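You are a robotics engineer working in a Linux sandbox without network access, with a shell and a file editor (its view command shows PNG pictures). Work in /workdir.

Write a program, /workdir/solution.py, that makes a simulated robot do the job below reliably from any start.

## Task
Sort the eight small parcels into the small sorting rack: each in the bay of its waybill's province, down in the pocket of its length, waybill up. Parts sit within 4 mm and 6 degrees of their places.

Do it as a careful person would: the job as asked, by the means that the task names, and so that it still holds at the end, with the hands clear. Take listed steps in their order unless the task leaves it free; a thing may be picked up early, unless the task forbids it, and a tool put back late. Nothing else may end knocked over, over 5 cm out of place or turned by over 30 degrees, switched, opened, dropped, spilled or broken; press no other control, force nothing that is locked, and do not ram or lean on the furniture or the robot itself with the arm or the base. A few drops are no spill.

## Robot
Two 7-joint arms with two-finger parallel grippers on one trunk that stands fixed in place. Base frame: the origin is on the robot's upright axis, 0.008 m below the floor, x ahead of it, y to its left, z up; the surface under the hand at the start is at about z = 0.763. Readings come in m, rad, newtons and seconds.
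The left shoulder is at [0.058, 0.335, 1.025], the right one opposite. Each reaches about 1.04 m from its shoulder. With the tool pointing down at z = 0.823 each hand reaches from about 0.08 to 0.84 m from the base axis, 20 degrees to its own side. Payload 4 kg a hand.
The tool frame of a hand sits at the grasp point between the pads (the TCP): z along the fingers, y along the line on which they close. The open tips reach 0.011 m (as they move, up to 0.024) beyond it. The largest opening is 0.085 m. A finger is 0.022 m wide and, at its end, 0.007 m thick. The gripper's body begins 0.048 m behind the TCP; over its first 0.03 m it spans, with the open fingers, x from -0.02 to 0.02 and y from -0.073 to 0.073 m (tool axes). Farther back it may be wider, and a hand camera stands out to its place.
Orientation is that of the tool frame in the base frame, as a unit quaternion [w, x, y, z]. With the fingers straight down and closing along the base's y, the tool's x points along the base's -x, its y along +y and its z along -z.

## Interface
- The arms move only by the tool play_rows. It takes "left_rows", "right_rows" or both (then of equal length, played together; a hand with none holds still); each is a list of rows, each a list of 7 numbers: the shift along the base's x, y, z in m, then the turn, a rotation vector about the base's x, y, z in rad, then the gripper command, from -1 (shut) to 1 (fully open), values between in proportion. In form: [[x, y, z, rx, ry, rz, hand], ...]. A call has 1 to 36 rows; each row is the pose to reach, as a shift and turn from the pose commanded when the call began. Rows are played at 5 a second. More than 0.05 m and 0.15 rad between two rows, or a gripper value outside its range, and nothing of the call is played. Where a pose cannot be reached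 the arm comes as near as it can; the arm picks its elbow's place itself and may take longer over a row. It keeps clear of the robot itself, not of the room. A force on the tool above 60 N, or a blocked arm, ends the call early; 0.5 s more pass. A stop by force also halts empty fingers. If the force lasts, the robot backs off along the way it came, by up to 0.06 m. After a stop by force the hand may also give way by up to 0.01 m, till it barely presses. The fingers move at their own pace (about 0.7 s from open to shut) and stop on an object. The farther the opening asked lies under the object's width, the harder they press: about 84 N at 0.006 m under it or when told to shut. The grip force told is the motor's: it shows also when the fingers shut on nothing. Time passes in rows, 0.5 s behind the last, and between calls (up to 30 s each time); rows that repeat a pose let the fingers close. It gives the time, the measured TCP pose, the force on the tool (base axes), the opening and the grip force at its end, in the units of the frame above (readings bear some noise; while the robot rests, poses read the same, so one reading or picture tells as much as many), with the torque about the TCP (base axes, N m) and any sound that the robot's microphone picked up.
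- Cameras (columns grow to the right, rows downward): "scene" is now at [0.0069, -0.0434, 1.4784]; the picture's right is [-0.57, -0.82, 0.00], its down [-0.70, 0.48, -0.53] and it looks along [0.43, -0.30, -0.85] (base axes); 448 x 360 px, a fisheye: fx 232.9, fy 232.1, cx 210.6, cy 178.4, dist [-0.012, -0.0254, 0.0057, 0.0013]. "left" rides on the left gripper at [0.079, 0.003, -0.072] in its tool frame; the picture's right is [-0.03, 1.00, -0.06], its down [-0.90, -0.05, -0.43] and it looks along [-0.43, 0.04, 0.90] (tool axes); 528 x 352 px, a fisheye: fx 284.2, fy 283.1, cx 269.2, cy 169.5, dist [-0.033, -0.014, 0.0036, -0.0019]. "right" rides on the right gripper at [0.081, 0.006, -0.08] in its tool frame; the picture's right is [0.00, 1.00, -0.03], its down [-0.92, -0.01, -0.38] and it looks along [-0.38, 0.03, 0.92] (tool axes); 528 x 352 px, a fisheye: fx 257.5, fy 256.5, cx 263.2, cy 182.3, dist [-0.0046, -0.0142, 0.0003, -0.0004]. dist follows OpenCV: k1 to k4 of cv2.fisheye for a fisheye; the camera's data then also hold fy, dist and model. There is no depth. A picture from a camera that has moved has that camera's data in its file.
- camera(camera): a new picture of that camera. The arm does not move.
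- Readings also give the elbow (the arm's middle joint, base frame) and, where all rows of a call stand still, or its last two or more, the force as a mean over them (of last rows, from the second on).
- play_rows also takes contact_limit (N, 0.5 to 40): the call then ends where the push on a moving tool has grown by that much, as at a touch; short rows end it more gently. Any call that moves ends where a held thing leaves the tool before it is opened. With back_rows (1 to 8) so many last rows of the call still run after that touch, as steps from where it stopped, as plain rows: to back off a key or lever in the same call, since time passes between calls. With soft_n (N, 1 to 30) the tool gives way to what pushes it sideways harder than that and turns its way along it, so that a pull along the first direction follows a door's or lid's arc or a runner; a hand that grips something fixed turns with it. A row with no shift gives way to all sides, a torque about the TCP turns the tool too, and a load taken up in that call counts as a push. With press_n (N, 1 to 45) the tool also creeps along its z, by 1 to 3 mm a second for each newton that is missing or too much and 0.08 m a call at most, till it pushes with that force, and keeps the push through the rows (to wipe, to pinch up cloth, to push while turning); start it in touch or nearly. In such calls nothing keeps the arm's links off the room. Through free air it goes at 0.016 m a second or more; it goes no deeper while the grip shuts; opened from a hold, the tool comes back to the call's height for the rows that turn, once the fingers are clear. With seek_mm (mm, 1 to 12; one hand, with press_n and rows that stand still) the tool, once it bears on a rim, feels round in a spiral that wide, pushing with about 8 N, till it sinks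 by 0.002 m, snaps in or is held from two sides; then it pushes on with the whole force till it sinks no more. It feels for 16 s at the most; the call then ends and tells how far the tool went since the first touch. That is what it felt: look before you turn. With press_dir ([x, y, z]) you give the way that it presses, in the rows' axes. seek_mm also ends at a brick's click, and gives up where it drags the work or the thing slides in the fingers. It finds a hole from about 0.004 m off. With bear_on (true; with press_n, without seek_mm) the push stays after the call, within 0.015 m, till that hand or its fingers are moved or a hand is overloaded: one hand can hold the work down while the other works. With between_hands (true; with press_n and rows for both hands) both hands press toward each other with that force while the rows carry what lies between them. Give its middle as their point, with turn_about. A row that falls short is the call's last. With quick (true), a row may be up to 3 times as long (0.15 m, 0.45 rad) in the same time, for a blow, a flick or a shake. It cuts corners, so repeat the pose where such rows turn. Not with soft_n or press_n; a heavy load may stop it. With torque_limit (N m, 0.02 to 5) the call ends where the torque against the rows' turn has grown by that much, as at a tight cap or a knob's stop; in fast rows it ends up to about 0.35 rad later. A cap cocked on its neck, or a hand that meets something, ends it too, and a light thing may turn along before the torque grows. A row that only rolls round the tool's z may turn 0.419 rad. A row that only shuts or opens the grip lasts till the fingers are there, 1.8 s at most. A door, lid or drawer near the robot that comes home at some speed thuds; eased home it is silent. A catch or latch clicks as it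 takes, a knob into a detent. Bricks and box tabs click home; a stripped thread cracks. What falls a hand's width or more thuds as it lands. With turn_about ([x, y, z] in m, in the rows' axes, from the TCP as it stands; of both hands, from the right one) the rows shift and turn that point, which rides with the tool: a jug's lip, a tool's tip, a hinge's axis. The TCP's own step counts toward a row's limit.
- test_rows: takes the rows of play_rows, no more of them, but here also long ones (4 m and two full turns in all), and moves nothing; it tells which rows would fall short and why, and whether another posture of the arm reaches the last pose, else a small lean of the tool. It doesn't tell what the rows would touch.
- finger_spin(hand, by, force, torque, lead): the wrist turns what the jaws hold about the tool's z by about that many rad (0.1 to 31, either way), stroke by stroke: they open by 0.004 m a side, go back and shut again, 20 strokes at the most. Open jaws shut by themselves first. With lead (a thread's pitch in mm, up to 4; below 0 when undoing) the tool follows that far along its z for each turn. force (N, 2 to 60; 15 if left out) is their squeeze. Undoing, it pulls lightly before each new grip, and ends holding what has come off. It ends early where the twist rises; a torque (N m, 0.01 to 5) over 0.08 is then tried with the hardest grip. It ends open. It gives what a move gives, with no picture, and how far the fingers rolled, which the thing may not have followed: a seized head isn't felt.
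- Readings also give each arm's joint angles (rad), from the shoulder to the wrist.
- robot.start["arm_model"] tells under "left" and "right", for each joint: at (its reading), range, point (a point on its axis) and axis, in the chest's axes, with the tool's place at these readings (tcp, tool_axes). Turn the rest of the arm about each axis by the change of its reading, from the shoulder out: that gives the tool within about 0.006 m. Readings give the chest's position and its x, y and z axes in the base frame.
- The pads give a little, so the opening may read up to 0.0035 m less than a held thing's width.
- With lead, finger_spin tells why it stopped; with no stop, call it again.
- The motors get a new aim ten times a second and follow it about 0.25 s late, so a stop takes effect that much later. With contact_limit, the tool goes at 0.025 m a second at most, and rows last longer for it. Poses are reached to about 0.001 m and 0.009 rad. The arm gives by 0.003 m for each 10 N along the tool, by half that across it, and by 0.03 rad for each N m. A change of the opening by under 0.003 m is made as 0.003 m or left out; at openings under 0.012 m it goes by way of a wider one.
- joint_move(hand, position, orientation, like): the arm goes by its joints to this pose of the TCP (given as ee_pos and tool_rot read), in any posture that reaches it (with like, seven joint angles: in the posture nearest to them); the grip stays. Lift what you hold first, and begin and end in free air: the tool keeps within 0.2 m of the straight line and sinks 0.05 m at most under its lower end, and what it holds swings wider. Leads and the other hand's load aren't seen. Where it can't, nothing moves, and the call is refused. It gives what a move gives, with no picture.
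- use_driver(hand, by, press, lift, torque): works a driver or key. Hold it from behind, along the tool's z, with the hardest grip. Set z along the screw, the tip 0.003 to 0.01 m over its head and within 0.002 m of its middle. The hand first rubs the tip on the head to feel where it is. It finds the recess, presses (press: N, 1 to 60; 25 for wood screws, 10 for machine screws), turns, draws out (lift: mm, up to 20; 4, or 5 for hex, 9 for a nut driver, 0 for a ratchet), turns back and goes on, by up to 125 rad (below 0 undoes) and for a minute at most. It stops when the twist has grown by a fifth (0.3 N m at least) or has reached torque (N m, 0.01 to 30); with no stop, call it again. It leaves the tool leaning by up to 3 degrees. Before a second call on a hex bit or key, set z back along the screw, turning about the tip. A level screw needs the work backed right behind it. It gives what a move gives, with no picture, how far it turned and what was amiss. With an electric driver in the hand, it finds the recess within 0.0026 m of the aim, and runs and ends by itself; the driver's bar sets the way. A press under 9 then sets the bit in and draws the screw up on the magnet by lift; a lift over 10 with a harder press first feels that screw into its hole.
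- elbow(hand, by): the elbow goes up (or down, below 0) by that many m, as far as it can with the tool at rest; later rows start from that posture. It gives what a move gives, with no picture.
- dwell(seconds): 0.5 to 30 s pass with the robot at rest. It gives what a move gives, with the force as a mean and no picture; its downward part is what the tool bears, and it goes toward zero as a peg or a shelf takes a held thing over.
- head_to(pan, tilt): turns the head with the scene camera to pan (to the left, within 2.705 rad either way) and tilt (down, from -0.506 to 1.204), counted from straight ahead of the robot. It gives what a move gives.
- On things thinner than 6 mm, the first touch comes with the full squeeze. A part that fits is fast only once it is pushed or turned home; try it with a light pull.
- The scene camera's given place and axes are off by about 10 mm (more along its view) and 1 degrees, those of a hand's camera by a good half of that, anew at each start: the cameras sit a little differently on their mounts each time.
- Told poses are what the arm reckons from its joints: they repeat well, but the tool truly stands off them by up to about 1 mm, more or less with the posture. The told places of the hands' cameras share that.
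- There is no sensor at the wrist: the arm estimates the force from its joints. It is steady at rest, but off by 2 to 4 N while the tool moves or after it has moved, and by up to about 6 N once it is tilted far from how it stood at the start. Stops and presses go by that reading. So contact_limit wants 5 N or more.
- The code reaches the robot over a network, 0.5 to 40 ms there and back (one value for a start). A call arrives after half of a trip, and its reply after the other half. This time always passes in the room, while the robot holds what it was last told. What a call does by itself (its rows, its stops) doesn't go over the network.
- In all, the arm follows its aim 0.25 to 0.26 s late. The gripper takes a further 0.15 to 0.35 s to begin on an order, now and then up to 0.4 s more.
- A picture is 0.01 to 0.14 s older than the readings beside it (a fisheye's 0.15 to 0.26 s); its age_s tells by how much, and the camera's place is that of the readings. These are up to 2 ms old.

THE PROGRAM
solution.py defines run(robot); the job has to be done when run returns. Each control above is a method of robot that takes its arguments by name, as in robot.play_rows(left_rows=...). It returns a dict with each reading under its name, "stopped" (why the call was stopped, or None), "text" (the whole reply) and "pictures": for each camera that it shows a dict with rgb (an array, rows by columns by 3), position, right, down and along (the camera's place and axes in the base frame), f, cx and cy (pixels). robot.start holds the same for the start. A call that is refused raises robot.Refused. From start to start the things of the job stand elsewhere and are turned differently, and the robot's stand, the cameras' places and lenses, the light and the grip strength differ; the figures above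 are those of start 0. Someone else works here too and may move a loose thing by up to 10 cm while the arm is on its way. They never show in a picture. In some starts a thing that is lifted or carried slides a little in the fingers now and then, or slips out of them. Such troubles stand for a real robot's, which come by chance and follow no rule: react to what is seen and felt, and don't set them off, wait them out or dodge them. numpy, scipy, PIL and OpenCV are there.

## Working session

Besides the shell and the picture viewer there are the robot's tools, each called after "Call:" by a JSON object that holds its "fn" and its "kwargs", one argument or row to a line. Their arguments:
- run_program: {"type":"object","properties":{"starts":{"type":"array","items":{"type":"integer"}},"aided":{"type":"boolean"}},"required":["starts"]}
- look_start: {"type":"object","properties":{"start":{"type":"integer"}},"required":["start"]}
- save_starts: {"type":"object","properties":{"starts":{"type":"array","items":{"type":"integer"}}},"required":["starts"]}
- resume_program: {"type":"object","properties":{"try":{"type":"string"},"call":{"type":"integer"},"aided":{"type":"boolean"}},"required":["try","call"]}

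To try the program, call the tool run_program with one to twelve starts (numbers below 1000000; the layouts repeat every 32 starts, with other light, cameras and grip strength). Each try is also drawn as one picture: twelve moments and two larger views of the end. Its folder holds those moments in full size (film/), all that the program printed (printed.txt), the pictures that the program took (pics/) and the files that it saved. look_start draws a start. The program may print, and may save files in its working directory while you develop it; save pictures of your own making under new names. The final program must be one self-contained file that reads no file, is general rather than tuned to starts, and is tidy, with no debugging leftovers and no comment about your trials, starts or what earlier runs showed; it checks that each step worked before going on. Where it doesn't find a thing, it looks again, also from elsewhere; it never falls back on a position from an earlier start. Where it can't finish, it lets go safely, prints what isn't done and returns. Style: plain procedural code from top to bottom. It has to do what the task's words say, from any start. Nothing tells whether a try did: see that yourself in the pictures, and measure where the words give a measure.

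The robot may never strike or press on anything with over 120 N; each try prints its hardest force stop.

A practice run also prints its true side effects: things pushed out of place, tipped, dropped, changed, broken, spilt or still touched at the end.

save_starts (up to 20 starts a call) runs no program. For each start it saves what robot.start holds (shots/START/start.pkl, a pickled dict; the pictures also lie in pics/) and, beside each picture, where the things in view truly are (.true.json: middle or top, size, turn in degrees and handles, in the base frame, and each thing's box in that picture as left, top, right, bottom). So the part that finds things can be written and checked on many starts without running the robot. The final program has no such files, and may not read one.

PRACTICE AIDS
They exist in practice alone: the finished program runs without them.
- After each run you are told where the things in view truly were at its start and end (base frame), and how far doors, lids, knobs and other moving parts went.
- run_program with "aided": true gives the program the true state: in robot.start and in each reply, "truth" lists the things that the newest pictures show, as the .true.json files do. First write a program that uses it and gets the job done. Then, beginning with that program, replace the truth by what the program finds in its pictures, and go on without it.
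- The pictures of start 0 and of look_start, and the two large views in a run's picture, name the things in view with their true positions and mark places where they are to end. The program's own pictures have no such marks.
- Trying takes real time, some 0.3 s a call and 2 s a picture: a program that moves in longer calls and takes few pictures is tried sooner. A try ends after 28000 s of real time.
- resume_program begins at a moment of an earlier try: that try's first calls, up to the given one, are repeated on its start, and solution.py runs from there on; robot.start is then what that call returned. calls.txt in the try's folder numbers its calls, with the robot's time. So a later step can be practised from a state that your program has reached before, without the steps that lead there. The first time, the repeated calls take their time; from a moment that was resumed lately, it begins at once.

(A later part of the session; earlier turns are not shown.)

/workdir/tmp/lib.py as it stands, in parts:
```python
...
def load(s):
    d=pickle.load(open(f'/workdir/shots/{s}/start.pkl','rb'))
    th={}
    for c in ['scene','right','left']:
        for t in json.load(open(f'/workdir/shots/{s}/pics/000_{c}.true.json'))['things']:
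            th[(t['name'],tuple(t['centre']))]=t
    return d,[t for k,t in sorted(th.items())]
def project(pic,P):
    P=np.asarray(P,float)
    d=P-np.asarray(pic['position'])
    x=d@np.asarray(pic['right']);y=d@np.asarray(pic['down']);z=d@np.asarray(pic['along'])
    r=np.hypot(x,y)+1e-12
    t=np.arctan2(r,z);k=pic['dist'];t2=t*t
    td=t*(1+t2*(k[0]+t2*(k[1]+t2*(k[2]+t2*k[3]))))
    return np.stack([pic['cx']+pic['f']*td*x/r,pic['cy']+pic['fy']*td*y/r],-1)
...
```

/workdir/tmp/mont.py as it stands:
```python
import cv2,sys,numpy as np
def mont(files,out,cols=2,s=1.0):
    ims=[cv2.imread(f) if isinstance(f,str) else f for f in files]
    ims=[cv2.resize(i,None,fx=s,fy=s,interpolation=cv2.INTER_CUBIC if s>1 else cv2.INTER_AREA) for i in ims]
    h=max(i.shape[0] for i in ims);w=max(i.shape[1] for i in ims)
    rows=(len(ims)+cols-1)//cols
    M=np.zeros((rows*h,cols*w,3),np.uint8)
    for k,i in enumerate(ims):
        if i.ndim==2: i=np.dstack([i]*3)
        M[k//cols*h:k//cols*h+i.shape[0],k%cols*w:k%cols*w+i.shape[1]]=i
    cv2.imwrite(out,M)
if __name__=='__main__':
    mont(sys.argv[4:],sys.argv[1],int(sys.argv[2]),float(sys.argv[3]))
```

Call:
{"fn": "run_program", "kwargs": {
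  "starts": [0,4,7,11,20,26],
  "aided": true
}}

```text
start 0: the program ran to its end; ended at 93 s after 58 calls; force stops 0; side effects: none; picture: runs/005_start0/film.png
truly, at the start (base frame, m): long small parcel middle [0.619, 0.13, 0.788], turned 93.0 degrees; short small parcel middle [0.578, -0.559, 0.792], turned -131.0 degrees; short small parcel middle [0.761, 0.123, 0.79], turned -140.0 degrees; long small parcel middle [0.604, -0.444, 0.786], turned 99.0 degrees; short small parcel middle [0.755, -0.476, 0.793], turned -169.0 degrees; long small parcel middle [0.731, -0.57, 0.787], turned 101.0 degrees; long small parcel middle [0.761, 0.222, 0.79], turned -102.0 degrees; short small parcel middle [0.618, 0.261, 0.791], turned -87.0 degrees; small sorting rack middle [0.662, -0.158, 0.803], turned -92.0 degrees; green post tray middle [0.693, 0.175, 0.77], turned -104.0 degrees; grey post tray middle [0.667, -0.514, 0.77], turned -97.0 degrees
truly, at the end (base frame, m): long small parcel middle [0.619, 0.13, 0.788], turned 93.0 degrees; short small parcel middle [0.578, -0.559, 0.792], turned -131.0 degrees; short small parcel middle [0.761, 0.123, 0.79], turned -140.0 degrees; long small parcel middle [0.604, -0.444, 0.786], turned 99.0 degrees; short small parcel middle [0.755, -0.476, 0.793], turned -169.0 degrees; long small parcel middle [0.731, -0.57, 0.787], turned 101.0 degrees; long small parcel middle [0.761, 0.222, 0.79], turned -102.0 degrees; short small parcel middle [0.618, 0.261, 0.791], turned -87.0 degrees; grey post tray middle [0.667, -0.514, 0.77], turned -97.0 degrees
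ve err [-0.1  0.4  0.3] [ 0.02 -0.26 -0.11] None [-0.199, 0.607, -0.773, 1.613, 0.808, 0.826, -0.892] F [-0.5, 1.9, 0.0] 0.0852 0.0 t 46.5 []
left move err [ 0.  -0.3  0. ] [ 0.02  0.17 -0.11] None [-1.491, 0.145, -1.326, 1.752, 0.098, 1.061, 0.152] F [1.1, -0.4, 0.4] 0.0852 0.1 t 49.1 []
right move err [-0.1  0.  -0.5] [ 0.11 -0.04  0.02] None [0.463, 0.483, -0.595, 1.18, 0.609, 1.342, -1.051] F [1.1, -2.5, 0.1] 0.0852 0.1 t 52.2 []
right move err [ 0.1  0.  -0.1] [-0.04 -0.13  0.11] None [0.442, 0.284, -0.202, 2.117, 1.292, 0.457, -1.74] F [0.0, -1.8, 0.1] 0.0852 0.0 t 54.5 []
right move err [ 0.1 -0.   0.8] [0.09 0.13 0.13] None [0.012, 0.641, -0.611, 1.66, 0.778, 0.754, -1.0] F [0.6, -2.5, -1.0] 0.0852 0.1 t 56.2 []
right move err [-0.8 -0.1 -0.5] [ 0.13 -0.1  -0.3 ] None [-0.703, 1.194, -1.456, 1.206, 0.656, 1.29, 1.075] F [1.0, -3.6, -1.2] 0.0852 0.0 t 59.5 []
right move err [0.7 0.5 0.6] [ 0.14 -0.01  0.08] None [0.094, 0.958, -0.6, 0.7, 0.429, 1.583, -1.367] F [1.7, -2.9, 2.6] 0.0852 0.1 t 64.3 []
right move err [ 0.3 -0.7 -0.4] [-0.01 -0.06  0.13] None [-0.236, 0.876, -1.021, 1.192, 0.688, 1.136, 0.122] F [-0.4, -2.9, 1.3] 0.0852 0.0 t 68.0 []
right move err [-0.   0.6 -0.2] [ 0.11 -0.03 -0.18] None [-0.077, 1.04, -1.206, 0.787, 0.949, 1.71, 1.943] F [1.5, -2.8, 1.2] 0.0852 0.0 t 71.7 []
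right move err [-0.1 -0.6  0.2] [-0.24  0.07  0.22] None [-0.14, 0.97, -1.079, 0.88, 0.754, 1.559, 0.693] F [0.8, -2.8, -0.1] 0.0852 0.0 t 74.7 []
right move err [-0.6 -0.3  0.1] [ 0.02 -0.26 -0.11] None [-0.998, 0.562, -1.038, 1.553, 0.546, 0.911, -0.127] F [0.5, -1.0, 0.0] 0.0852 0.1 t 77.8 []
right move err [0.3 0.6 0.3] [0.27 0.08 0.06] None [-0.752, 0.714, -0.606, 1.56, 0.62, 0.867, -0.796] F [2.6, -1.6, 1.2] 0.0852 0.1 t 79.9 []
right move err [-0.4 -0.1 -0.7] [ 0.02 -0.05 -0.01] None [-0.77, 0.812, -0.888, 1.613, 0.744, 0.866, -0.188] F [-0.4, -2.6, 1.4] 0.0852 0.1 t 82.3 []
right move err [ 0.6 -0.2  0. ] [0.19 0.16 0.16] None [-0.225, 1.094, -0.36, 0.637, 0.515, 1.408, -1.389] F [1.1, -3.5, 0.9] 0.0852 0.2 t 85.6 []
right move err [-0.1  0.1 -0.2] [ 0.   -0.42 -0.27] None [-0.665, 1.096, -0.81, 0.869, 0.658, 1.197, 0.272] F [2.1, -1.5, 1.8] 0.0852 0.0 t 89.1 []
right move err [-0.2  0.6  0.4] [ 0.22 -0.04  0.05] None [-0.963, 0.621, -0.895, 1.696, 0.593, 0.689, -0.134] F [1.2, -2.1, 1.1] 0.0852 0.0 t 91.1 []
right move err [ 0.5 -0.6 -0.2] [-0.15  0.28  0.21] None [-1.491, 0.154, -1.337, 1.751, 0.113, 1.063, 0.141] F [1.0, -0.9, 0.5] 0.0852 0.0 t 93.2 []

start 4: the program ran to its end; ended at 100 s after 58 calls; force stops 0; side effects: none; picture: runs/005_start4/film.png
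truly, at the start (base frame, m): long small parcel middle [0.499, -0.357, 0.769], turned -101.0 degrees; short small parcel middle [0.632, -0.361, 0.772], turned -153.0 degrees; short small parcel middle [0.782, 0.331, 0.77], turned 132.0 degrees; long small parcel middle [0.644, -0.262, 0.768], turned -101.0 degrees; short small parcel middle [0.485, -0.271, 0.773], turned -101.0 degrees; long small parcel middle [0.733, 0.236, 0.769], turned 38.0 degrees; long small parcel middle [0.612, 0.373, 0.77], turned 135.0 degrees; short small parcel middle [0.591, 0.251, 0.771], turned 67.0 degrees; green post tray middle [0.571, -0.314, 0.754], turned -97.0 degrees; grey post tray middle [0.677, 0.307, 0.754], turned -103.0 degrees; small sorting rack middle [0.628, 0.007, 0.781], turned -110.0 degrees
truly, at the end (base frame, m): long small parcel middle [0.499, -0.357, 0.769], turned -101.0 degrees; short small parcel middle [0.632, -0.361, 0.772], turned -153.0 degrees; short small parcel middle [0.782, 0.331, 0.77], turned 132.0 degrees; long small parcel middle [0.644, -0.262, 0.768], turned -101.0 degrees; short small parcel middle [0.485, -0.271, 0.773], turned -101.0 degrees; long small parcel middle [0.733, 0.236, 0.769], turned 38.0 degrees; long small parcel middle [0.612, 0.373, 0.77], turned 135.0 degrees; short small parcel middle [0.591, 0.251, 0.771], turned 67.0 degrees; green post tray middle [0.571, -0.314, 0.754], turned -97.0 degrees; grey post tray middle [0.677, 0.307, 0.754], turned -103.0 degrees
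0.25 -0.15  0.07] None [-0.408, 0.559, -0.745, 1.787, 0.777, 0.644, -0.752] F [0.2, -1.6, 1.3] 0.0851 0.1 t 56.6 []
left move err [ 0.4  0.  -0.5] [-0.11  0.17 -0.02] None [-1.47, 0.136, -1.295, 1.754, 0.082, 1.059, 0.168] F [1.2, -1.8, -0.1] 0.0851 0.1 t 59.0 []
right move err [-0.1  0.7 -0.1] [-0.14  0.07  0.09] None [0.386, 0.546, -0.712, 1.096, 0.688, 1.401, -1.028] F [-1.0, -0.9, -0.6] 0.0851 0.1 t 62.1 []
right move err [-0.1 -0.4  0.3] [ 0.19 -0.13 -0.18] None [0.733, 0.497, -0.297, 1.829, 1.175, 0.77, -1.838] F [-0.1, -1.2, 0.2] 0.0851 0.1 t 64.0 []
right move err [ 0.2 -0.5 -0.7] [ 0.23 -0.1   0.04] None [0.368, 0.78, -0.578, 1.45, 0.846, 0.899, -1.265] F [0.4, -0.6, 0.6] 0.0851 0.0 t 65.6 []
right move err [ 0.  -0.1  0.5] [-0.06 -0.37  0.04] None [-0.443, 1.164, -1.426, 1.358, 0.759, 1.051, 0.738] F [-0.4, -0.4, 0.3] 0.0851 0.0 t 68.9 []
right move err [-0.6  0.1  0.3] [ 0.14 -0.   -0.03] None [0.367, 1.052, -0.569, 0.559, 0.435, 1.602, -1.559] F [0.1, -0.5, 0.0] 0.0851 0.0 t 73.6 []
right move err [ 0.8  0.7 -0.1] [ 0.32  0.1  -0.08] None [0.08, 0.915, -0.937, 1.138, 0.738, 1.1, -0.129] F [-0.7, -1.6, 1.0] 0.0851 0.1 t 77.3 []
right move err [-0.4 -0.5 -0.7] [ 0.08 -0.14  0.29] None [0.281, 1.098, -1.133, 0.653, 0.953, 1.702, 1.737] F [2.0, -0.1, -0.3] 0.0851 0.1 t 81.2 []
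right move err [-0.3  0.3  0.4] [-0.03 -0.19 -0.11] None [0.201, 1.021, -1.031, 0.812, 0.784, 1.522, 0.426] F [0.7, -1.0, 0.7] 0.0851 0.1 t 84.3 []
right move err [ 0.5 -0.7 -0.1] [ 0.16  0.32 -0.2 ] None [-0.674, 0.426, -0.974, 1.665, 0.553, 0.887, -0.471] F [1.5, -0.8, -0.2] 0.0851 0.0 t 87.4 []
right move err [-0.1  0.8  0.1] [-0.09 -0.3   0.15] None [-0.529, 0.548, -0.672, 2.046, 0.752, 0.565, -0.85] F [0.2, 0.2, 2.4] 0.0851 0.1 t 89.6 []
right move err [-0.2 -0.3  0.1] [ 0.2  -0.1   0.24] None [-0.176, 0.763, -0.379, 1.461, 0.552, 0.951, -1.513] F [0.2, 0.0, 0.5] 0.0851 0.1 t 92.1 []
right move err [ 0.7  0.1 -0. ] [-0.    0.15 -0.31] None [-0.204, 0.813, -0.628, 1.511, 0.716, 0.859, -0.878] F [-0.4, -2.9, -0.1] 0.0851 0.1 t 94.4 []
right move err [-1.2  0.2  0.4] [-0.2  -0.29  0.02] None [-0.272, 0.508, -0.639, 2.063, 0.738, 0.595, -1.073] F [-0.2, -0.7, -0.1] 0.0851 0.1 t 96.3 []
right move err [ 1.1 -0.1 -0.4] [0.   0.32 0.  ] None [-0.586, 0.358, -0.827, 2.082, 0.7, 0.511, -0.724] F [-0.5, -0.2, 0.1] 0.0851 0.0 t 97.8 []
right move err [-0.5 -0.3 -0.3] [-0.1  -0.3  -0.13] None [-1.552, 0.157, -1.401, 1.763, 0.12, 1.051, 0.131] F [0.7, 0.0, -0.7] 0.0851 0.0 t 99.8 []

start 7: the program ran to its end; ended at 96 s after 58 calls; force stops 0; side effects: none; picture: runs/005_start7/film.png
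truly, at the start (base frame, m): long small parcel middle [0.747, 0.274, 0.787], turned 141.0 degrees; short small parcel middle [0.7, -0.325, 0.79], turned 107.0 degrees; short small parcel middle [0.533, -0.443, 0.788], turned -49.0 degrees; long small parcel middle [0.519, -0.33, 0.785], turned -95.0 degrees; short small parcel middle [0.597, 0.358, 0.791], turned -78.0 degrees; long small parcel middle [0.704, -0.438, 0.786], turned -110.0 degrees; long small parcel middle [0.557, 0.28, 0.788], turned 101.0 degrees; short small parcel middle [0.708, 0.174, 0.789], turned 67.0 degrees; small sorting rack middle [0.615, -0.084, 0.8], turned -94.0 degrees; grey post tray middle [0.614, -0.384, 0.77], turned 88.0 degrees; green post tray middle [0.654, 0.274, 0.77], turned 58.0 degrees
truly, at the end (base frame, m): long small parcel middle [0.71, 0.278, 0.787], turned 139.0 degrees; short small parcel middle [0.7, -0.325, 0.79], turned 107.0 degrees; short small parcel middle [0.533, -0.443, 0.788], turned -49.0 degrees; long small parcel middle [0.519, -0.33, 0.785], turned -95.0 degrees; short small parcel middle [0.597, 0.358, 0.791], turned -78.0 degrees; long small parcel middle [0.704, -0.438, 0.786], turned -110.0 degrees; long small parcel middle [0.557, 0.28, 0.788], turned 101.0 degrees; short small parcel middle [0.708, 0.174, 0.789], turned 67.0 degrees; grey post tray middle [0.614, -0.384, 0.77], turned 88.0 degrees; green post tray middle [0.654, 0.274, 0.77], turned 58.0 degrees
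-0.09 -0.04 -0.14] None [-0.375, 0.559, -0.829, 1.735, 0.799, 0.749, -0.822] F [0.2, 1.9, 0.2] 0.0852 0.0 t 52.5 []
left move err [ 0.3 -0.6  0. ] [ 0.13 -0.3  -0.1 ] None [-1.573, 0.225, -1.503, 1.761, 0.223, 1.065, 0.028] F [1.0, 0.8, -2.4] 0.0852 0.1 t 54.8 []
right move err [-0.5 -0.3 -0.3] [ 0.02  0.07 -0.11] None [0.433, 0.497, -0.429, 1.094, 0.496, 1.316, -0.85] F [-0.2, -1.3, -0.7] 0.0852 0.1 t 58.0 []
right move err [0.5 0.4 0.5] [ 0.15  0.12 -0.07] None [0.738, 0.281, 0.005, 2.049, 1.082, 0.504, -1.63] F [-0.8, -0.3, 0.7] 0.0852 0.0 t 60.1 []
right move err [-0.2  0.1 -0.3] [-0.25  0.02  0.07] None [0.258, 0.599, -0.405, 1.662, 0.653, 0.717, -1.021] F [-0.6, 0.8, -0.2] 0.0852 0.0 t 61.7 []
right move err [-1.  -0.4 -0.4] [0.19 0.01 0.16] None [-0.567, 1.093, -1.356, 1.314, 0.571, 1.115, 0.953] F [1.2, -0.2, -1.1] 0.0852 0.0 t 65.1 []
right move err [ 0.7  0.  -0. ] [ 0.03  0.05 -0.13] None [0.162, 0.833, -0.454, 0.963, 0.283, 1.415, -1.429] F [-1.9, -1.6, -1.1] 0.0852 0.0 t 69.9 []
right move err [0.  0.4 0.7] [-0.16 -0.    0.12] None [-0.176, 0.763, -0.911, 1.379, 0.593, 0.991, 0.045] F [0.6, -1.2, 0.9] 0.0852 0.1 t 73.6 []
right move err [ 0.1 -0.6 -0.4] [-0.11  0.03 -0.07] None [0.086, 1.002, -1.159, 0.915, 0.887, 1.635, 1.698] F [-1.0, -2.2, -2.2] 0.0852 0.1 t 77.4 []
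right move err [ 0.4 -0.3 -0.1] [ 0.31 -0.09  0.13] None [0.026, 0.901, -0.998, 1.037, 0.672, 1.426, 0.471] F [-0.8, -1.8, -0.9] 0.0852 0.2 t 80.5 []
right move err [-0.8 -0.1  0.6] [ 0.16  0.19 -0.2 ] None [-0.855, 0.447, -0.871, 1.599, 0.393, 0.867, -0.099] F [-0.7, -0.7, 0.0] 0.0852 0.1 t 83.7 []
right move err [ 0.1  0.6 -0.8] [-0.   0.2 -0. ] None [-0.372, 0.899, -0.723, 1.269, 0.611, 0.988, -0.089] F [0.3, -0.2, -2.4] 0.0852 0.0 t 85.8 []
right move err [0.7 0.3 0.7] [-0.02 -0.32  0.18] None [-0.963, 0.773, -0.995, 1.768, 0.651, 0.843, 0.461] F [-0.1, -3.0, -0.1] 0.0852 0.0 t 88.1 []
right move err [-0.6 -0.3  0.3] [ 0.16  0.08 -0.05] None [-0.408, 0.525, -0.579, 1.967, 0.569, 0.595, -0.623] F [-0.6, -0.5, 0.4] 0.0852 0.1 t 90.4 []
right move err [ 0.2  0.1 -1.1] [-0.05  0.16 -0.03] None [-0.398, 0.878, -0.508, 1.23, 0.538, 0.965, -0.538] F [0.3, -0.4, 0.2] 0.0852 0.0 t 92.6 []
right move err [-0.5 -0.2 -0.2] [ 0.   -0.04  0.  ] None [-0.721, 0.461, -0.759, 1.857, 0.524, 0.586, -0.309] F [-0.2, -1.5, 1.7] 0.0852 0.0 t 94.3 []
right move err [0.1 0.1 0.5] [-0.13 -0.06  0.1 ] None [-1.281, 0.068, -1.033, 1.759, -0.019, 1.056, 0.267] F [-0.8, -2.3, -0.8] 0.0852 0.1 t 96.3 []

start 11: the program ran to its end; ended at 99 s after 58 calls; force stops 0; side effects: none; picture: runs/005_start11/film.png
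truly, at the start (base frame, m): long small parcel middle [0.671, 0.312, 0.783], turned -106.0 degrees; short small parcel middle [0.513, 0.286, 0.786], turned -19.0 degrees; short small parcel middle [0.599, -0.223, 0.784], turned -79.0 degrees; long small parcel middle [0.689, -0.268, 0.781], turned 171.0 degrees; short small parcel middle [0.644, 0.419, 0.787], turned -20.0 degrees; long small parcel middle [0.52, 0.38, 0.782], turned -106.0 degrees; long small parcel middle [0.58, -0.34, 0.784], turned -35.0 degrees; short small parcel middle [0.677, -0.378, 0.785], turned 76.0 degrees; grey post tray middle [0.584, 0.347, 0.766], turned -81.0 degrees; small sorting rack middle [0.546, 0.019, 0.795], turned -91.0 degrees; green post tray middle [0.641, -0.302, 0.766], turned -100.0 degrees
truly, at the end (base frame, m): long small parcel middle [0.671, 0.312, 0.783], turned -106.0 degrees; short small parcel middle [0.513, 0.286, 0.786], turned -19.0 degrees; short small parcel middle [0.577, -0.243, 0.784], turned -79.0 degrees; long small parcel middle [0.689, -0.268, 0.781], turned 171.0 degrees; short small parcel middle [0.644, 0.419, 0.787], turned -20.0 degrees; long small parcel middle [0.52, 0.38, 0.782], turned -106.0 degrees; long small parcel middle [0.58, -0.34, 0.784], turned -35.0 degrees; short small parcel middle [0.677, -0.378, 0.785], turned 76.0 degrees; grey post tray middle [0.584, 0.347, 0.766], turned -81.0 degrees; green post tray middle [0.641, -0.302, 0.766], turned -100.0 degrees
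rr [-0.1  0.2  0.5] [-0.05  0.43  0.22] None [-0.757, 0.415, -0.937, 1.998, 0.689, 0.583, -0.599] F [-0.4, -2.4, 1.1] 0.0851 0.1 t 54.9 []
left move err [ 0.1 -0.9 -0.3] [ 0.03 -0.42 -0.23] None [-1.576, 0.236, -1.515, 1.763, 0.234, 1.065, 0.019] F [0.9, 1.2, 1.3] 0.0851 0.1 t 56.8 []
right move err [-0.2 -0.2 -0.9] [ 0.16  0.32 -0.2 ] None [0.541, 0.473, -0.284, 1.117, 0.419, 1.297, -0.841] F [0.7, 1.0, -1.2] 0.0851 0.1 t 59.9 []
right move err [ 0.1 -0.1  0.9] [-0.11 -0.13 -0.04] None [1.276, 0.377, 0.239, 1.948, 0.916, 0.672, -1.763] F [0.8, 1.7, 1.1] 0.0851 0.1 t 62.0 []
right move err [ 0.3 -0.3 -0.3] [0.23 0.02 0.04] None [0.646, 0.593, -0.232, 1.649, 0.578, 0.745, -1.218] F [1.9, 0.6, 1.2] 0.0851 0.1 t 63.5 []
right move err [-0.9  0.1  0.1] [-0.06 -0.37  0.04] None [-0.475, 0.969, -1.309, 1.597, 0.569, 0.846, 0.721] F [-1.0, 2.7, 0.9] 0.0851 0.2 t 66.9 []
right move err [ 0.5  0.2 -0.7] [-0.12 -0.01 -0.13] None [0.431, 0.784, -0.311, 1.035, 0.173, 1.353, -1.595] F [-0.2, 2.3, 0.2] 0.0851 0.0 t 71.6 []
right move err [-0.3 -0.1  0.7] [ 0.1   0.   -0.01] None [0.127, 0.675, -0.75, 1.452, 0.529, 0.902, -0.169] F [-0.2, 3.5, 0.5] 0.0851 0.0 t 75.4 []
right move err [-0.3  0.2 -0.1] [ 0.19 -0.17  0.07] None [0.269, 0.958, -1.073, 0.967, 0.803, 1.573, 1.525] F [0.2, 0.7, 1.7] 0.0851 0.1 t 79.1 []
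right move err [ 0.5  0.4 -0.1] [-0.13  0.3   0.07] None [0.243, 0.848, -0.881, 1.08, 0.588, 1.37, 0.309] F [-1.6, 1.0, 2.6] 0.0851 0.1 t 82.2 []
right move err [-0.2 -1.1  0.1] [ 0.27 -0.15 -0.18] None [-0.618, 0.154, -0.702, 1.888, 0.178, 0.738, -0.169] F [-1.5, 0.2, 1.5] 0.0851 0.0 t 85.3 []
right move err [ 0.2  0.9 -1.1] [-0.29  0.01 -0.07] None [-0.148, 0.686, -0.56, 1.655, 0.548, 0.749, -0.461] F [0.3, 3.3, 1.9] 0.0851 0.1 t 87.5 []
right move err [-0.2 -0.2  0.7] [ 0.18 -0.   -0.04] None [-0.38, 1.073, -0.965, 1.101, 0.663, 1.222, 0.99] F [-0.9, 0.9, 0.3] 0.0851 0.0 t 90.5 []
right move err [-0.6 -0.1  0.8] [ 0.11 -0.01  0.09] None [-0.668, 0.812, -0.923, 1.648, 0.604, 0.885, 0.552] F [1.3, 2.6, 0.9] 0.0851 0.0 t 92.2 []
right move err [ 0.9  0.1 -1. ] [0.04 0.36 0.26] None [-0.323, 0.801, -0.482, 1.374, 0.501, 0.892, -0.525] F [-1.5, 1.1, 1.2] 0.0851 0.1 t 95.2 []
right move err [-0.2 -0.5 -0.1] [ 0.11 -0.15  0.02] None [-0.372, 0.44, -0.578, 1.843, 0.527, 0.572, -0.511] F [-0.5, 1.6, 2.1] 0.0851 0.1 t 96.9 []
right move err [0.  1.  0.8] [-0.34  0.05 -0.05] None [-1.019, 0.04, -0.752, 1.763, -0.051, 1.059, 0.288] F [1.2, 0.9, 0.7] 0.0851 0.0 t 99.0 []

start 20: the program ran to its end; ended at 102 s after 58 calls; force stops 0; side effects: none; picture: runs/005_start20/film.png
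truly, at the start (base frame, m): long small parcel middle [0.698, -0.368, 0.776], turned 112.0 degrees; short small parcel middle [0.599, 0.386, 0.779], turned 149.0 degrees; short small parcel middle [0.551, -0.382, 0.777], turned 2.0 degrees; long small parcel middle [0.592, 0.289, 0.774], turned -95.0 degrees; short small parcel middle [0.713, 0.29, 0.78], turned 61.0 degrees; long small parcel middle [0.563, -0.268, 0.775], turned -94.0 degrees; long small parcel middle [0.727, 0.384, 0.777], turned 75.0 degrees; short small parcel middle [0.7, -0.271, 0.778], turned -176.0 degrees; grey post tray middle [0.644, -0.323, 0.76], turned 92.0 degrees; small sorting rack middle [0.642, 0.03, 0.789], turned -93.0 degrees; green post tray middle [0.658, 0.334, 0.76], turned 85.0 degrees
truly, at the end (base frame, m): long small parcel middle [0.698, -0.368, 0.776], turned 112.0 degrees; short small parcel middle [0.599, 0.386, 0.779], turned 149.0 degrees; short small parcel middle [0.551, -0.382, 0.777], turned 2.0 degrees; long small parcel middle [0.592, 0.289, 0.774], turned -95.0 degrees; short small parcel middle [0.713, 0.29, 0.78], turned 61.0 degrees; long small parcel middle [0.563, -0.268, 0.775], turned -94.0 degrees; long small parcel middle [0.727, 0.384, 0.777], turned 75.0 degrees; short small parcel middle [0.7, -0.271, 0.778], turned -176.0 degrees; grey post tray middle [0.644, -0.323, 0.76], turned 92.0 degrees; green post tray middle [0.658, 0.334, 0.76], turned 85.0 degrees
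1 -0.9] [0.07 0.07 0.25] None [-0.646, 0.595, -0.901, 1.775, 0.81, 0.695, -0.639] F [-1.4, -0.1, 0.9] 0.0852 0.1 t 53.3 []
left move err [ 1.2 -1.   0.7] [0.   0.05 0.  ] None [-1.552, 0.283, -1.55, 1.752, 0.304, 1.091, -0.056] F [-1.5, 1.0, 0.4] 0.0852 0.0 t 55.5 []
right move err [ 0.1 -0.   0.5] [-0.09 -0.04 -0.14] None [0.393, 0.583, -0.667, 1.021, 0.677, 1.408, -0.969] F [-1.4, -0.8, -0.6] 0.0852 0.0 t 58.6 []
right move err [-0.1  0.4  0.1] [ 0.03 -0.03  0.25] None [0.67, 0.557, -0.374, 1.691, 1.147, 0.833, -1.73] F [-3.1, 0.4, -1.4] 0.0852 0.0 t 60.5 []
right move err [-0.2 -0.8 -0.1] [-0.05  0.02 -0.36] None [0.429, 0.829, -0.529, 1.299, 0.789, 0.963, -1.189] F [-0.3, 0.9, 0.5] 0.0852 0.2 t 62.1 []
right move err [-0.   0.2 -0.1] [0.03 0.06 0.  ] None [-0.339, 1.154, -1.389, 1.251, 0.73, 1.07, 0.738] F [-0.8, -0.9, -0.3] 0.0852 0.1 t 65.5 []
right move err [ 0.6  0.3 -0.4] [-0.12  0.24  0.24] None [0.471, 1.21, -0.522, 0.152, 0.449, 1.808, -1.456] F [0.1, -0.7, -0.4] 0.0852 0.1 t 70.3 []
right move err [0.1 0.1 0.3] [0.13 0.12 0.27] None [0.147, 0.951, -0.88, 1.002, 0.698, 1.145, -0.061] F [-1.1, 1.1, -1.6] 0.0852 0.0 t 74.0 []
right move err [-0.3 -0.3  0.8] [ 0.16 -0.28 -0.29] None [0.394, 1.119, -1.025, 0.483, 0.895, 1.737, 1.785] F [-1.8, 0.2, -2.0] 0.0852 0.2 t 77.7 []
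right move err [-0.5  0.1 -0.5] [ 0.43  0.15 -0.02] None [0.29, 1.047, -0.976, 0.684, 0.752, 1.557, 0.456] F [-0.8, -0.4, -0.5] 0.0852 0.0 t 80.7 []
right move err [0.1 0.1 0.2] [ 0.02  0.19 -0.11] None [-0.492, 0.463, -0.831, 1.566, 0.543, 0.909, -0.483] F [-2.0, -0.4, -1.8] 0.0852 0.1 t 83.8 []
right move err [ 0.8  0.4 -1.2] [-0.13 -0.02  0.11] None [-0.489, 0.958, -0.812, 1.274, 0.686, 0.993, 0.035] F [-1.9, -0.6, -0.2] 0.0852 0.1 t 85.8 []
right move err [-0.1 -0.5  0.5] [-0.07  0.04  0.03] None [-0.117, 0.627, -0.206, 1.67, 0.415, 0.901, -1.855] F [-1.2, -2.5, -0.6] 0.0852 0.0 t 89.7 []
right move err [-0.3  0.4 -0. ] [-0.04 -0.14 -0.27] None [-0.274, 0.646, -0.639, 1.815, 0.698, 0.698, -0.824] F [-2.1, 1.2, 0.1] 0.0852 0.0 t 93.1 []
right move err [0.4 0.3 0.2] [ 0.1  -0.21  0.34] None [0.094, 0.96, -0.234, 0.97, 0.407, 1.278, -1.859] F [-2.5, -0.6, 1.8] 0.0852 0.0 t 96.2 []
right move err [-0.6 -0.4  0.5] [-0.31  0.07 -0.18] None [-0.473, 0.478, -0.714, 1.855, 0.668, 0.602, -0.623] F [-0.9, 1.3, 0.3] 0.0852 0.1 t 99.6 []
right move err [ 0.5 -0.4 -0.4] [ 0.32 -0.06  0.16] None [-1.367, 0.091, -1.136, 1.758, 0.007, 1.054, 0.244] F [-0.6, -0.7, -0.7] 0.0852 0.0 t 101.7 []

start 26: the program ran to its end; ended at 98 s after 58 calls; force stops 0; side effects: none; picture: runs/005_start26/film.png
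truly, at the start (base frame, m): long small parcel middle [0.594, -0.289, 0.781], turned 92.0 degrees; short small parcel middle [0.7, 0.513, 0.784], turned -17.0 degrees; short small parcel middle [0.723, -0.274, 0.782], turned 33.0 degrees; long small parcel middle [0.726, 0.423, 0.778], turned 126.0 degrees; short small parcel middle [0.593, -0.191, 0.785], turned -171.0 degrees; long small parcel middle [0.727, -0.18, 0.779], turned 92.0 degrees; long small parcel middle [0.53, 0.449, 0.782], turned 122.0 degrees; short small parcel middle [0.609, 0.362, 0.783], turned 20.0 degrees; green post tray middle [0.661, -0.232, 0.763], turned -85.0 degrees; small sorting rack middle [0.657, 0.075, 0.794], turned -86.0 degrees
truly, at the end (base frame, m): long small parcel middle [0.594, -0.289, 0.781], turned 92.0 degrees; short small parcel middle [0.7, 0.513, 0.784], turned -17.0 degrees; short small parcel middle [0.723, -0.274, 0.782], turned 33.0 degrees; long small parcel middle [0.726, 0.423, 0.778], turned 126.0 degrees; short small parcel middle [0.593, -0.191, 0.785], turned -171.0 degrees; long small parcel middle [0.727, -0.18, 0.779], turned 92.0 degrees; long small parcel middle [0.53, 0.449, 0.782], turned 122.0 degrees; short small parcel middle [0.609, 0.362, 0.783], turned 20.0 degrees; grey post tray middle [0.64, 0.435, 0.763], turned -58.0 degrees; green post tray middle [0.661, -0.232, 0.763], turned -85.0 degrees
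0.1 0.8 0. ] [-0.22 -0.04 -0.05] None [-0.859, 0.553, -0.859, 1.798, 0.606, 0.625, -0.276] F [0.5, 0.7, 0.2] 0.0851 0.2 t 56.6 []
left move err [ 0.1 -1.  -0.4] [0.19 0.05 0.26] None [-1.497, 0.143, -1.34, 1.756, 0.106, 1.059, 0.138] F [-0.5, 0.3, 0.4] 0.0851 0.0 t 58.5 []
right move err [-0.5  0.7  0.1] [-0.34  0.19 -0.07] None [0.377, 0.579, -0.794, 1.082, 0.75, 1.435, -1.072] F [-2.0, -0.3, 0.8] 0.0851 0.1 t 61.6 []
right move err [ 0.  -0.4  0.2] [ 0.03 -0.03  0.25] None [0.637, 0.688, -0.585, 1.539, 1.243, 1.021, -1.766] F [-3.1, -0.1, 1.5] 0.0851 0.0 t 63.6 []
right move err [ 0.2 -0.2 -0.6] [ 0.04 -0.1  -0.23] None [0.459, 0.948, -0.702, 1.121, 0.932, 1.126, -1.25] F [-2.1, -0.5, 1.9] 0.0851 0.0 t 65.1 []
right move err [0.3 0.4 0.4] [0.01 0.04 0.08] None [-0.267, 1.206, -1.459, 1.192, 0.833, 1.115, 0.668] F [1.1, -0.4, 1.8] 0.0851 0.1 t 68.5 []
right move err [ -6.4 -12.5  -1.6] [ 1.75 -5.66 14.92] None [0.546, 1.234, -0.74, 0.079, 0.693, 1.763, -1.244] F [0.4, -0.3, 1.9] 0.0851 0.1 t 72.8 []
right move err [0.8 0.1 0.2] [ 0.01 -0.03 -0.13] None [0.264, 1.018, -0.913, 0.827, 0.768, 1.244, -0.093] F [-0.3, -0.7, 1.2] 0.0851 0.1 t 76.2 []
right move err [ 2.8 -0.4 -6.6] [  5.03   0.4  -25.06] None [0.553, 1.232, -0.993, 0.038, 0.916, 1.831, 1.557] F [-0.9, -0.9, 1.6] 0.0851 0.0 t 78.9 []
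right move err [ 0.1 -0.5  0.8] [ 0.27  0.18 -0.18] None [0.482, 1.182, -0.942, 0.225, 0.819, 1.742, 0.614] F [-0.1, -1.2, 0.1] 0.0851 0.1 t 81.2 []
right move err [-0.4  0.1  0.2] [-0.16  0.32  0.2 ] None [-0.38, 0.478, -0.86, 1.566, 0.62, 0.942, -0.646] F [-1.7, -1.0, 1.9] 0.0851 0.0 t 84.6 []
right move err [ 0.6  0.3 -0.3] [-0.19 -0.02 -0.06] None [-0.377, 0.717, -0.738, 1.705, 0.73, 0.784, -0.651] F [-1.7, -1.1, 1.2] 0.0851 0.0 t 86.5 []
right move err [-0.7 -0.4  0.1] [-0.24  0.09 -0.17] None [0.0, 0.963, -0.417, 1.005, 0.574, 1.206, -1.442] F [-1.5, -2.8, 2.4] 0.0851 0.1 t 89.1 []
right move err [ 0.2  0.4 -0.4] [ 0.01 -0.31  0.08] None [0.182, 0.768, -0.342, 1.379, 0.478, 1.127, -2.082] F [-1.4, -2.6, 0.6] 0.0851 0.0 t 90.8 []
right move err [-0.3 -0.4  0.2] [-0.31 -0.02 -0.07] None [-0.051, 0.997, -0.707, 1.084, 0.735, 1.089, -0.613] F [0.0, -1.1, 1.1] 0.0851 0.1 t 94.2 []
right move err [ 0.3 -0.1 -0.1] [0.09 0.32 0.14] None [-0.237, 0.543, -0.728, 1.752, 0.775, 0.717, -0.88] F [-1.9, -2.2, 1.2] 0.0851 0.0 t 95.9 []
right move err [0.1 0.5 0.3] [ 0.1  -0.42  0.13] None [-1.464, 0.101, -1.25, 1.761, 0.03, 1.049, 0.22] F [-0.3, 0.0, 2.2] 0.0851 0.0 t 98.5 []
```

```bash
cd /workdir/tmp; cat > geo.py <<'E'
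from lib import *
from scipy.spatial.transform import Rotation as Rot
from scipy.optimize import least_squares
from mont import mont
import sys
G0=dict(pu0=40,pu1=120,iw=57,wt=2.5,v0=30,ll=120,ls=90,row=155,base=4,step=50,wh=20,ph=20,pl0=3,pl1=157,pv0=2,pv1=27.5,hw=160,back=155)
def boxes(g):
    B=[]
    B.append([-g['hw'],-g['row'],0,g['hw'],0,g['base'],1]);B.append([-g['hw'],0,0,g['hw'],g['back'],g['base']+g['step'],1])
    for dv,z in ((-g['row'],g['base']),(0,g['base']+g['step'])):
        B.append([-g['pl1'],dv+g['pv0'],z,-g['pl0'],dv+g['pv1'],z+g['ph'],3]);B.append([g['pl0'],dv+g['pv0'],z,g['pl1'],dv+g['pv1'],z+g['ph'],3])
        for u,l in ((-g['pu1'],g['ll']),(-g['pu0'],g['ls']),(g['pu0'],g['ll']),(g['pu1'],g['ls'])):
            a,b,c,d,t,h=u-g['iw']/2,u+g['iw']/2,dv+g['v0'],dv+g['v0']+l,g['wt'],z+g['wh']
            B+=[[a-t,c-t,z,a,d+t,h,2],[b,c-t,z,b+t,d+t,h,2],[a,c-t,z,b,c,h,2],[a,d,z,b,d+t,h,2]]
    B=np.array(B,float);return B[:,:3]/1000,B[:,3:6]/1000,B[:,6].astype(int)
COL=np.array([[110,60,5],[80,90,90],[30,45,60],[120,125,120]],float)
def samples(lo,hi,mat,sp=0.006,bottom=True):
    I=[];F=[];T=[]
    for i in range(len(lo)):
        for ax in (0,1):
            L=hi[i,ax]-lo[i,ax]
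            if L<0.015: continue
            f=np.linspace(0.005/L,1-0.005/L,int(L/sp))
            for side in (0,1):
                for top in ((0,1) if bottom else (1,)):
                    a=np.zeros((len(f),3));a[:,ax]=f;a[:,1-ax]=side;a[:,2]=top
                    F.append(a);I+=[i]*len(f);T+=[np.eye(3)[ax]]*len(f)
    return np.array(I),np.vstack(F),np.array(T)
def cast(C,D,lo,hi,mat):
    inv=1/np.where(abs(D)<1e-9,1e-9,D)
    a=(lo-C)[None]*inv[:,None];b=(hi-C)[None]*inv[:,None]
    tn=np.minimum(a,b).max(2);tf=np.maximum(a,b).min(2)
    t=np.where((tn<tf)&(tn>0),tn,np.inf);j=t.argmin(1);tt=t[np.arange(len(D)),j]
    m=np.where(np.isfinite(tt),mat[j],0)
    z=C[2]+np.where(np.isfinite(tt),tt,0)*D[:,2]
    m=np.where((m==3)&(z<hi[j,2]-1e-5),-1,m)
    return tt,m
def cam(pic,x):
    R=np.array([pic['right'],pic['down'],pic['along']]).T
    R2=R@Rot.from_rotvec(x[3:6]).as_matrix()
    return dict(pic,position=pic['position']+R@x[:3],right=R2[:,0],down=R2[:,1],along=R2[:,2])
def world(P,r): return r[:3]+r[4]*P@Rot.from_euler('z',r[3]).as_matrix().T
def match(pic,r,g,rad,bottom):
    lo,hi,mat=boxes(g);I,F,T=samples(lo,hi,mat,bottom=bottom)
    P=lo[I]+F*(hi-lo)[I];Rz=Rot.from_euler('z',r[3]).as_matrix()
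    C=Rz.T@(pic['position']-r[:3])/r[4];D=P-C;dist=np.linalg.norm(D,axis=1);D/=dist[:,None]
    N=np.cross(D,T);N/=np.linalg.norm(N,axis=1)[:,None]
    ta,ma=cast(C,D+N*2e-4,lo,hi,mat);tb,mb=cast(C,D-N*2e-4,lo,hi,mat)
    _,ma2=cast(C,D+N*0.009,lo,hi,mat);_,mb2=cast(C,D-N*0.009,lo,hi,mat)
    ok=(ma!=mb)&(ma>=0)&(mb>=0)&(abs(np.minimum(ta,tb)-dist)<0.002)&(ma==ma2)&(mb==mb2)
    p=project(pic,world(P,r));t=project(pic,world(P+T*1e-4,r))-p;t/=np.linalg.norm(t,axis=1)[:,None]
    n=t[:,::-1]*[1,-1];s=np.sign(((project(pic,world(P+N*1e-4,r))-p)*n).sum(1));n*=s[:,None]
    H,W=pic['rgb'].shape[:2]
    ok&=(p[:,0]>rad+2)&(p[:,0]<W-rad-3)&(p[:,1]>rad+2)&(p[:,1]<H-rad-3)&(np.hypot(p[:,0]-pic['cx'],p[:,1]-pic['cy'])<250)
    ok&=~((p[:,1]>200)&(abs(abs(p[:,0]-pic['cx'])-150)<95))
    I,F,p,n,ma,mb=[v[ok] for v in (I,F,p,n,ma,mb)]
    o=np.arange(-rad-1,rad+1.01,0.5);Q=(p[:,None]+o[None,:,None]*n[:,None]).astype(np.float32)
    im=cv2.GaussianBlur(pic['rgb'].astype(np.float32),(0,0),0.6)
    V=0
    for k in (-1.5,0,1.5):
        Q2=(Q+k*(n[:,::-1]*[1,-1])[:,None]).astype(np.float32);V=V+cv2.remap(im,Q2[...,0],Q2[...,1],cv2.INTER_CUBIC)/3
    d=COL[ma]-COL[mb];d/=np.linalg.norm(d,axis=1)[:,None]
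    v=(V*d[:,None]).sum(2);gr=v[:,2:]-v[:,:-2];j=gr[:,1:-1].argmax(1)+1;k=np.arange(len(j))
    a,b,c=gr[k,j-1],gr[k,j],gr[k,j+1]
    good=(b>=a)&(b>=c)&(b>3);off=o[j+1]+0.25*(a-c)/np.minimum(a-2*b+c,-1e-6)
    return dict(I=I[good],F=F[good],q=(p+off[:,None]*n)[good],n=n[good],kind=(np.minimum(ma,mb)*4+np.maximum(ma,mb))[good])
def fit(run,free,g=None,bottom=True,show=None):
    L=pickle.load(open(run+'/log.pkl','rb'))
    th=L.pop() if isinstance(L[-1],list) else load(0)[1]
    L=[p for p in L if p['tag'] in ('cal','over')] or L[:16]
    rk=[t for t in th if 'rack' in t['name']][0]
    r0=np.array([*rk['centre'][:2],rk['foot_top_z'][0],np.radians(rk['yaw']),(rk['size'][0]+rk['size'][1])/0.63])
    g=dict(g or G0);nv=len(L)
    x=np.r_[r0,np.zeros(12+6*nv),[g[k] for k in free]]
    def unpack(x):
        gg=dict(g,**dict(zip(free,x[17+6*nv:])))
        return x[:5],gg,[cam(p,x[5:11]*(p['hand']=='left')+x[11:17]*(p['hand']=='right')+x[17+6*i:23+6*i]) for i,p in enumerate(L)]
    x0=x.copy()
    for rad,sg in ((12,1e-3),(8,1e-3),(5,.3),(3,3),(3,3),(2,3),(2,3)):
        r,gg,cs=unpack(x);M=[match(c,r,gg,rad,bottom) for c in cs]
        sig=np.r_[[.1,.1,.1,.1,1e-4 if free else 1],([.005]*3+[.01]*3)*2,([.0001]*3+[.0001]*3)*nv,[sg]*len(free)]
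        def res(x):
            r,gg,cs=unpack(x);lo,hi,mat=boxes(gg)
            return np.concatenate([((project(c,world(lo[m['I']]+m['F']*(hi-lo)[m['I']],r))-m['q'])*m['n']).sum(1) for c,m in zip(cs,M)])
        e=res(x);J=np.stack([(res(x+np.eye(len(x))[i]*1e-6)-e)/1e-6 for i in range(len(x))],1)
        dx=np.zeros(len(x))
        for it in range(10):
            w=1/(1+((e+J@dx)/(rad/4))**2)/0.5**2
            dx=-np.linalg.solve(J.T@(J*w[:,None])+np.diag(1/sig**2),J.T@(w*e)+(x-x0)/sig**2)
        x=x+dx
    e=res(x);r,gg,cs=unpack(x)
    print(run,len(e),'mad',np.round(np.median(abs(e)),3),'rack err',np.round((r-r0)*[1e3,1e3,1e3,57.3,100],2),'he',np.round(x[5:17]*1000,1))
    if free: print({k:round(float(gg[k]),1) for k in free})
    kind=np.concatenate([m['kind'] for m in M]);print({(k//4,k%4):(int((kind==k).sum()),round(float(np.median(abs(e[kind==k]))),2)) for k in set(kind.tolist())})
    if show:
        ims=[]
        for i in show:
            im=cv2.resize(np.clip(L[i]['rgb'][...,::-1]*1.7,0,255).astype(np.uint8),None,fx=3,fy=3,interpolation=cv2.INTER_CUBIC);m=M[i];lo,hi,mat=boxes(gg)
            for q,p in zip(m['q'],project(cs[i],world(lo[m['I']]+m['F']*(hi-lo)[m['I']],r))):
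                cv2.circle(im,tuple(np.round(q*3+1).astype(int)),1,(0,255,0),-1);cv2.circle(im,tuple(np.round(p*3+1).astype(int)),1,(0,0,255),-1)
            ims.append(im)
        mont(ims,'a.png',1,1)
    return x,gg
if __name__=='__main__':
    fr=[k for k in G0 if k not in('base','pv1')]
    for s in (0,4,7,11,20,26): fit(f'../runs/005_start{s}',fr,show=[3] if s==0 else None)
E
time python3 geo.py
```

```text
../runs/005_start0 6676 mad 0.371 rack err [-0.88  0.41  9.63  0.44 -0.  ] he [ -1.3   9.1 -14.7   5.6   3.5   2.7  -0.2   2.3  -1.4  -2.8   2.7  -0.2]
{'pu0': 41.1, 'pu1': 119.7, 'iw': 56.5, 'wt': 2.6, 'v0': 30.1, 'll': 122.1, 'ls': 90.6, 'row': 155.1, 'step': 44.2, 'wh': 12.5, 'ph': 15.8, 'pl0': 2.9, 'pl1': 157.4, 'pv0': 1.6, 'hw': 160.2, 'back': 155.6}
{(0, 1): (444, 0.15), (0, 2): (314, 0.63), (0, 3): (415, 0.15), (1, 2): (5132, 0.43), (1, 3): (207, 0.3), (2, 3): (164, 0.3)}
../runs/005_start4 7574 mad 0.24 rack err [-0.7   0.15  9.52 -0.34 -0.  ] he [ -0.6   5.4  11.3 -15.8  -1.6  -1.6  -3.2  -3.2  -4.6  17.2   7.    5.4]
{'pu0': 40.9, 'pu1': 118.8, 'iw': 56.2, 'wt': 2.7, 'v0': 32.4, 'll': 117.7, 'ls': 87.6, 'row': 154.7, 'step': 43.8, 'wh': 13.7, 'ph': 14.7, 'pl0': 3.1, 'pl1': 157.0, 'pv0': 1.7, 'hw': 159.6, 'back': 154.7}
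{(0, 1): (531, 0.2), (0, 2): (372, 0.36), (0, 3): (502, 0.13), (1, 2): (5600, 0.28), (1, 3): (213, 0.14), (2, 3): (356, 0.15)}
../runs/005_start7 7295 mad 0.256 rack err [-0.88 -0.6   9.15 -0.11 -0.  ] he [-2.6  2.3  0.5 -2.6 -0.8  1.2  1.5  5.   8.8 -4.6 -6.6  4.7]
{'pu0': 41.0, 'pu1': 119.0, 'iw': 56.0, 'wt': 3.0, 'v0': 31.9, 'll': 118.2, 'ls': 88.1, 'row': 155.1, 'step': 43.7, 'wh': 13.2, 'ph': 14.4, 'pl0': 3.0, 'pl1': 157.2, 'pv0': 1.4, 'hw': 159.4, 'back': 154.7}
{(0, 1): (533, 0.2), (0, 2): (316, 0.46), (0, 3): (451, 0.12), (1, 2): (5477, 0.28), (1, 3): (246, 0.18), (2, 3): (272, 0.15)}
../runs/005_start11 4868 mad 0.27 rack err [-1.96 -0.76  9.51  0.31  0.  ] he [  0.6   4.5   4.2 -10.6   3.4  -3.8  -2.5   0.1  -4.   -4.3  -1.6  -9.2]
{'pu0': 39.7, 'pu1': 118.3, 'iw': 59.0, 'wt': 0.4, 'v0': 30.0, 'll': 123.0, 'ls': 91.1, 'row': 154.8, 'step': 44.0, 'wh': 15.2, 'ph': 15.9, 'pl0': 3.0, 'pl1': 157.4, 'pv0': 1.4, 'hw': 160.2, 'back': 155.7}
{(0, 1): (540, 0.13), (0, 2): (220, 0.3), (0, 3): (438, 0.16), (1, 2): (3274, 0.33), (1, 3): (267, 0.25), (2, 3): (129, 0.26)}
../runs/005_start20 7309 mad 0.247 rack err [-0.96  0.16 10.28  0.1  -0.  ] he [  2.5  -4.1   6.7 -13.6   3.9   3.6   3.5  -4.8   5.1  -3.    0.3   3. ]
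{'pu0': 40.8, 'pu1': 118.4, 'iw': 55.7, 'wt': 3.0, 'v0': 31.8, 'll': 117.8, 'ls': 87.8, 'row': 154.2, 'step': 43.8, 'wh': 13.4, 'ph': 14.3, 'pl0': 3.0, 'pl1': 156.4, 'pv0': 1.7, 'hw': 158.7, 'back': 154.2}
{(0, 1): (484, 0.17), (0, 2): (355, 0.33), (0, 3): (432, 0.14), (1, 2): (5416, 0.27), (1, 3): (227, 0.21), (2, 3): (395, 0.17)}
../runs/005_start26 6603 mad 0.338 rack err [-0.63  0.18 12.06 -0.3  -0.  ] he [-2.   4.2 11.4 11.3 -1.3 -8.8  9.1 -8.2  6.6 -6.   4.8 -2.6]
{'pu0': 40.7, 'pu1': 118.6, 'iw': 55.4, 'wt': 3.2, 'v0': 33.0, 'll': 117.4, 'ls': 86.9, 'row': 154.6, 'step': 43.8, 'wh': 11.0, 'ph': 13.8, 'pl0': 2.8, 'pl1': 157.0, 'pv0': 1.5, 'hw': 158.9, 'back': 153.9}
{(0, 1): (466, 0.23), (0, 2): (170, 0.84), (0, 3): (414, 0.15), (1, 2): (5042, 0.4), (1, 3): (163, 0.25), (2, 3): (348, 0.17)}
real	0m25.126s
user	0m30.381s
sys	0m0.184s
```

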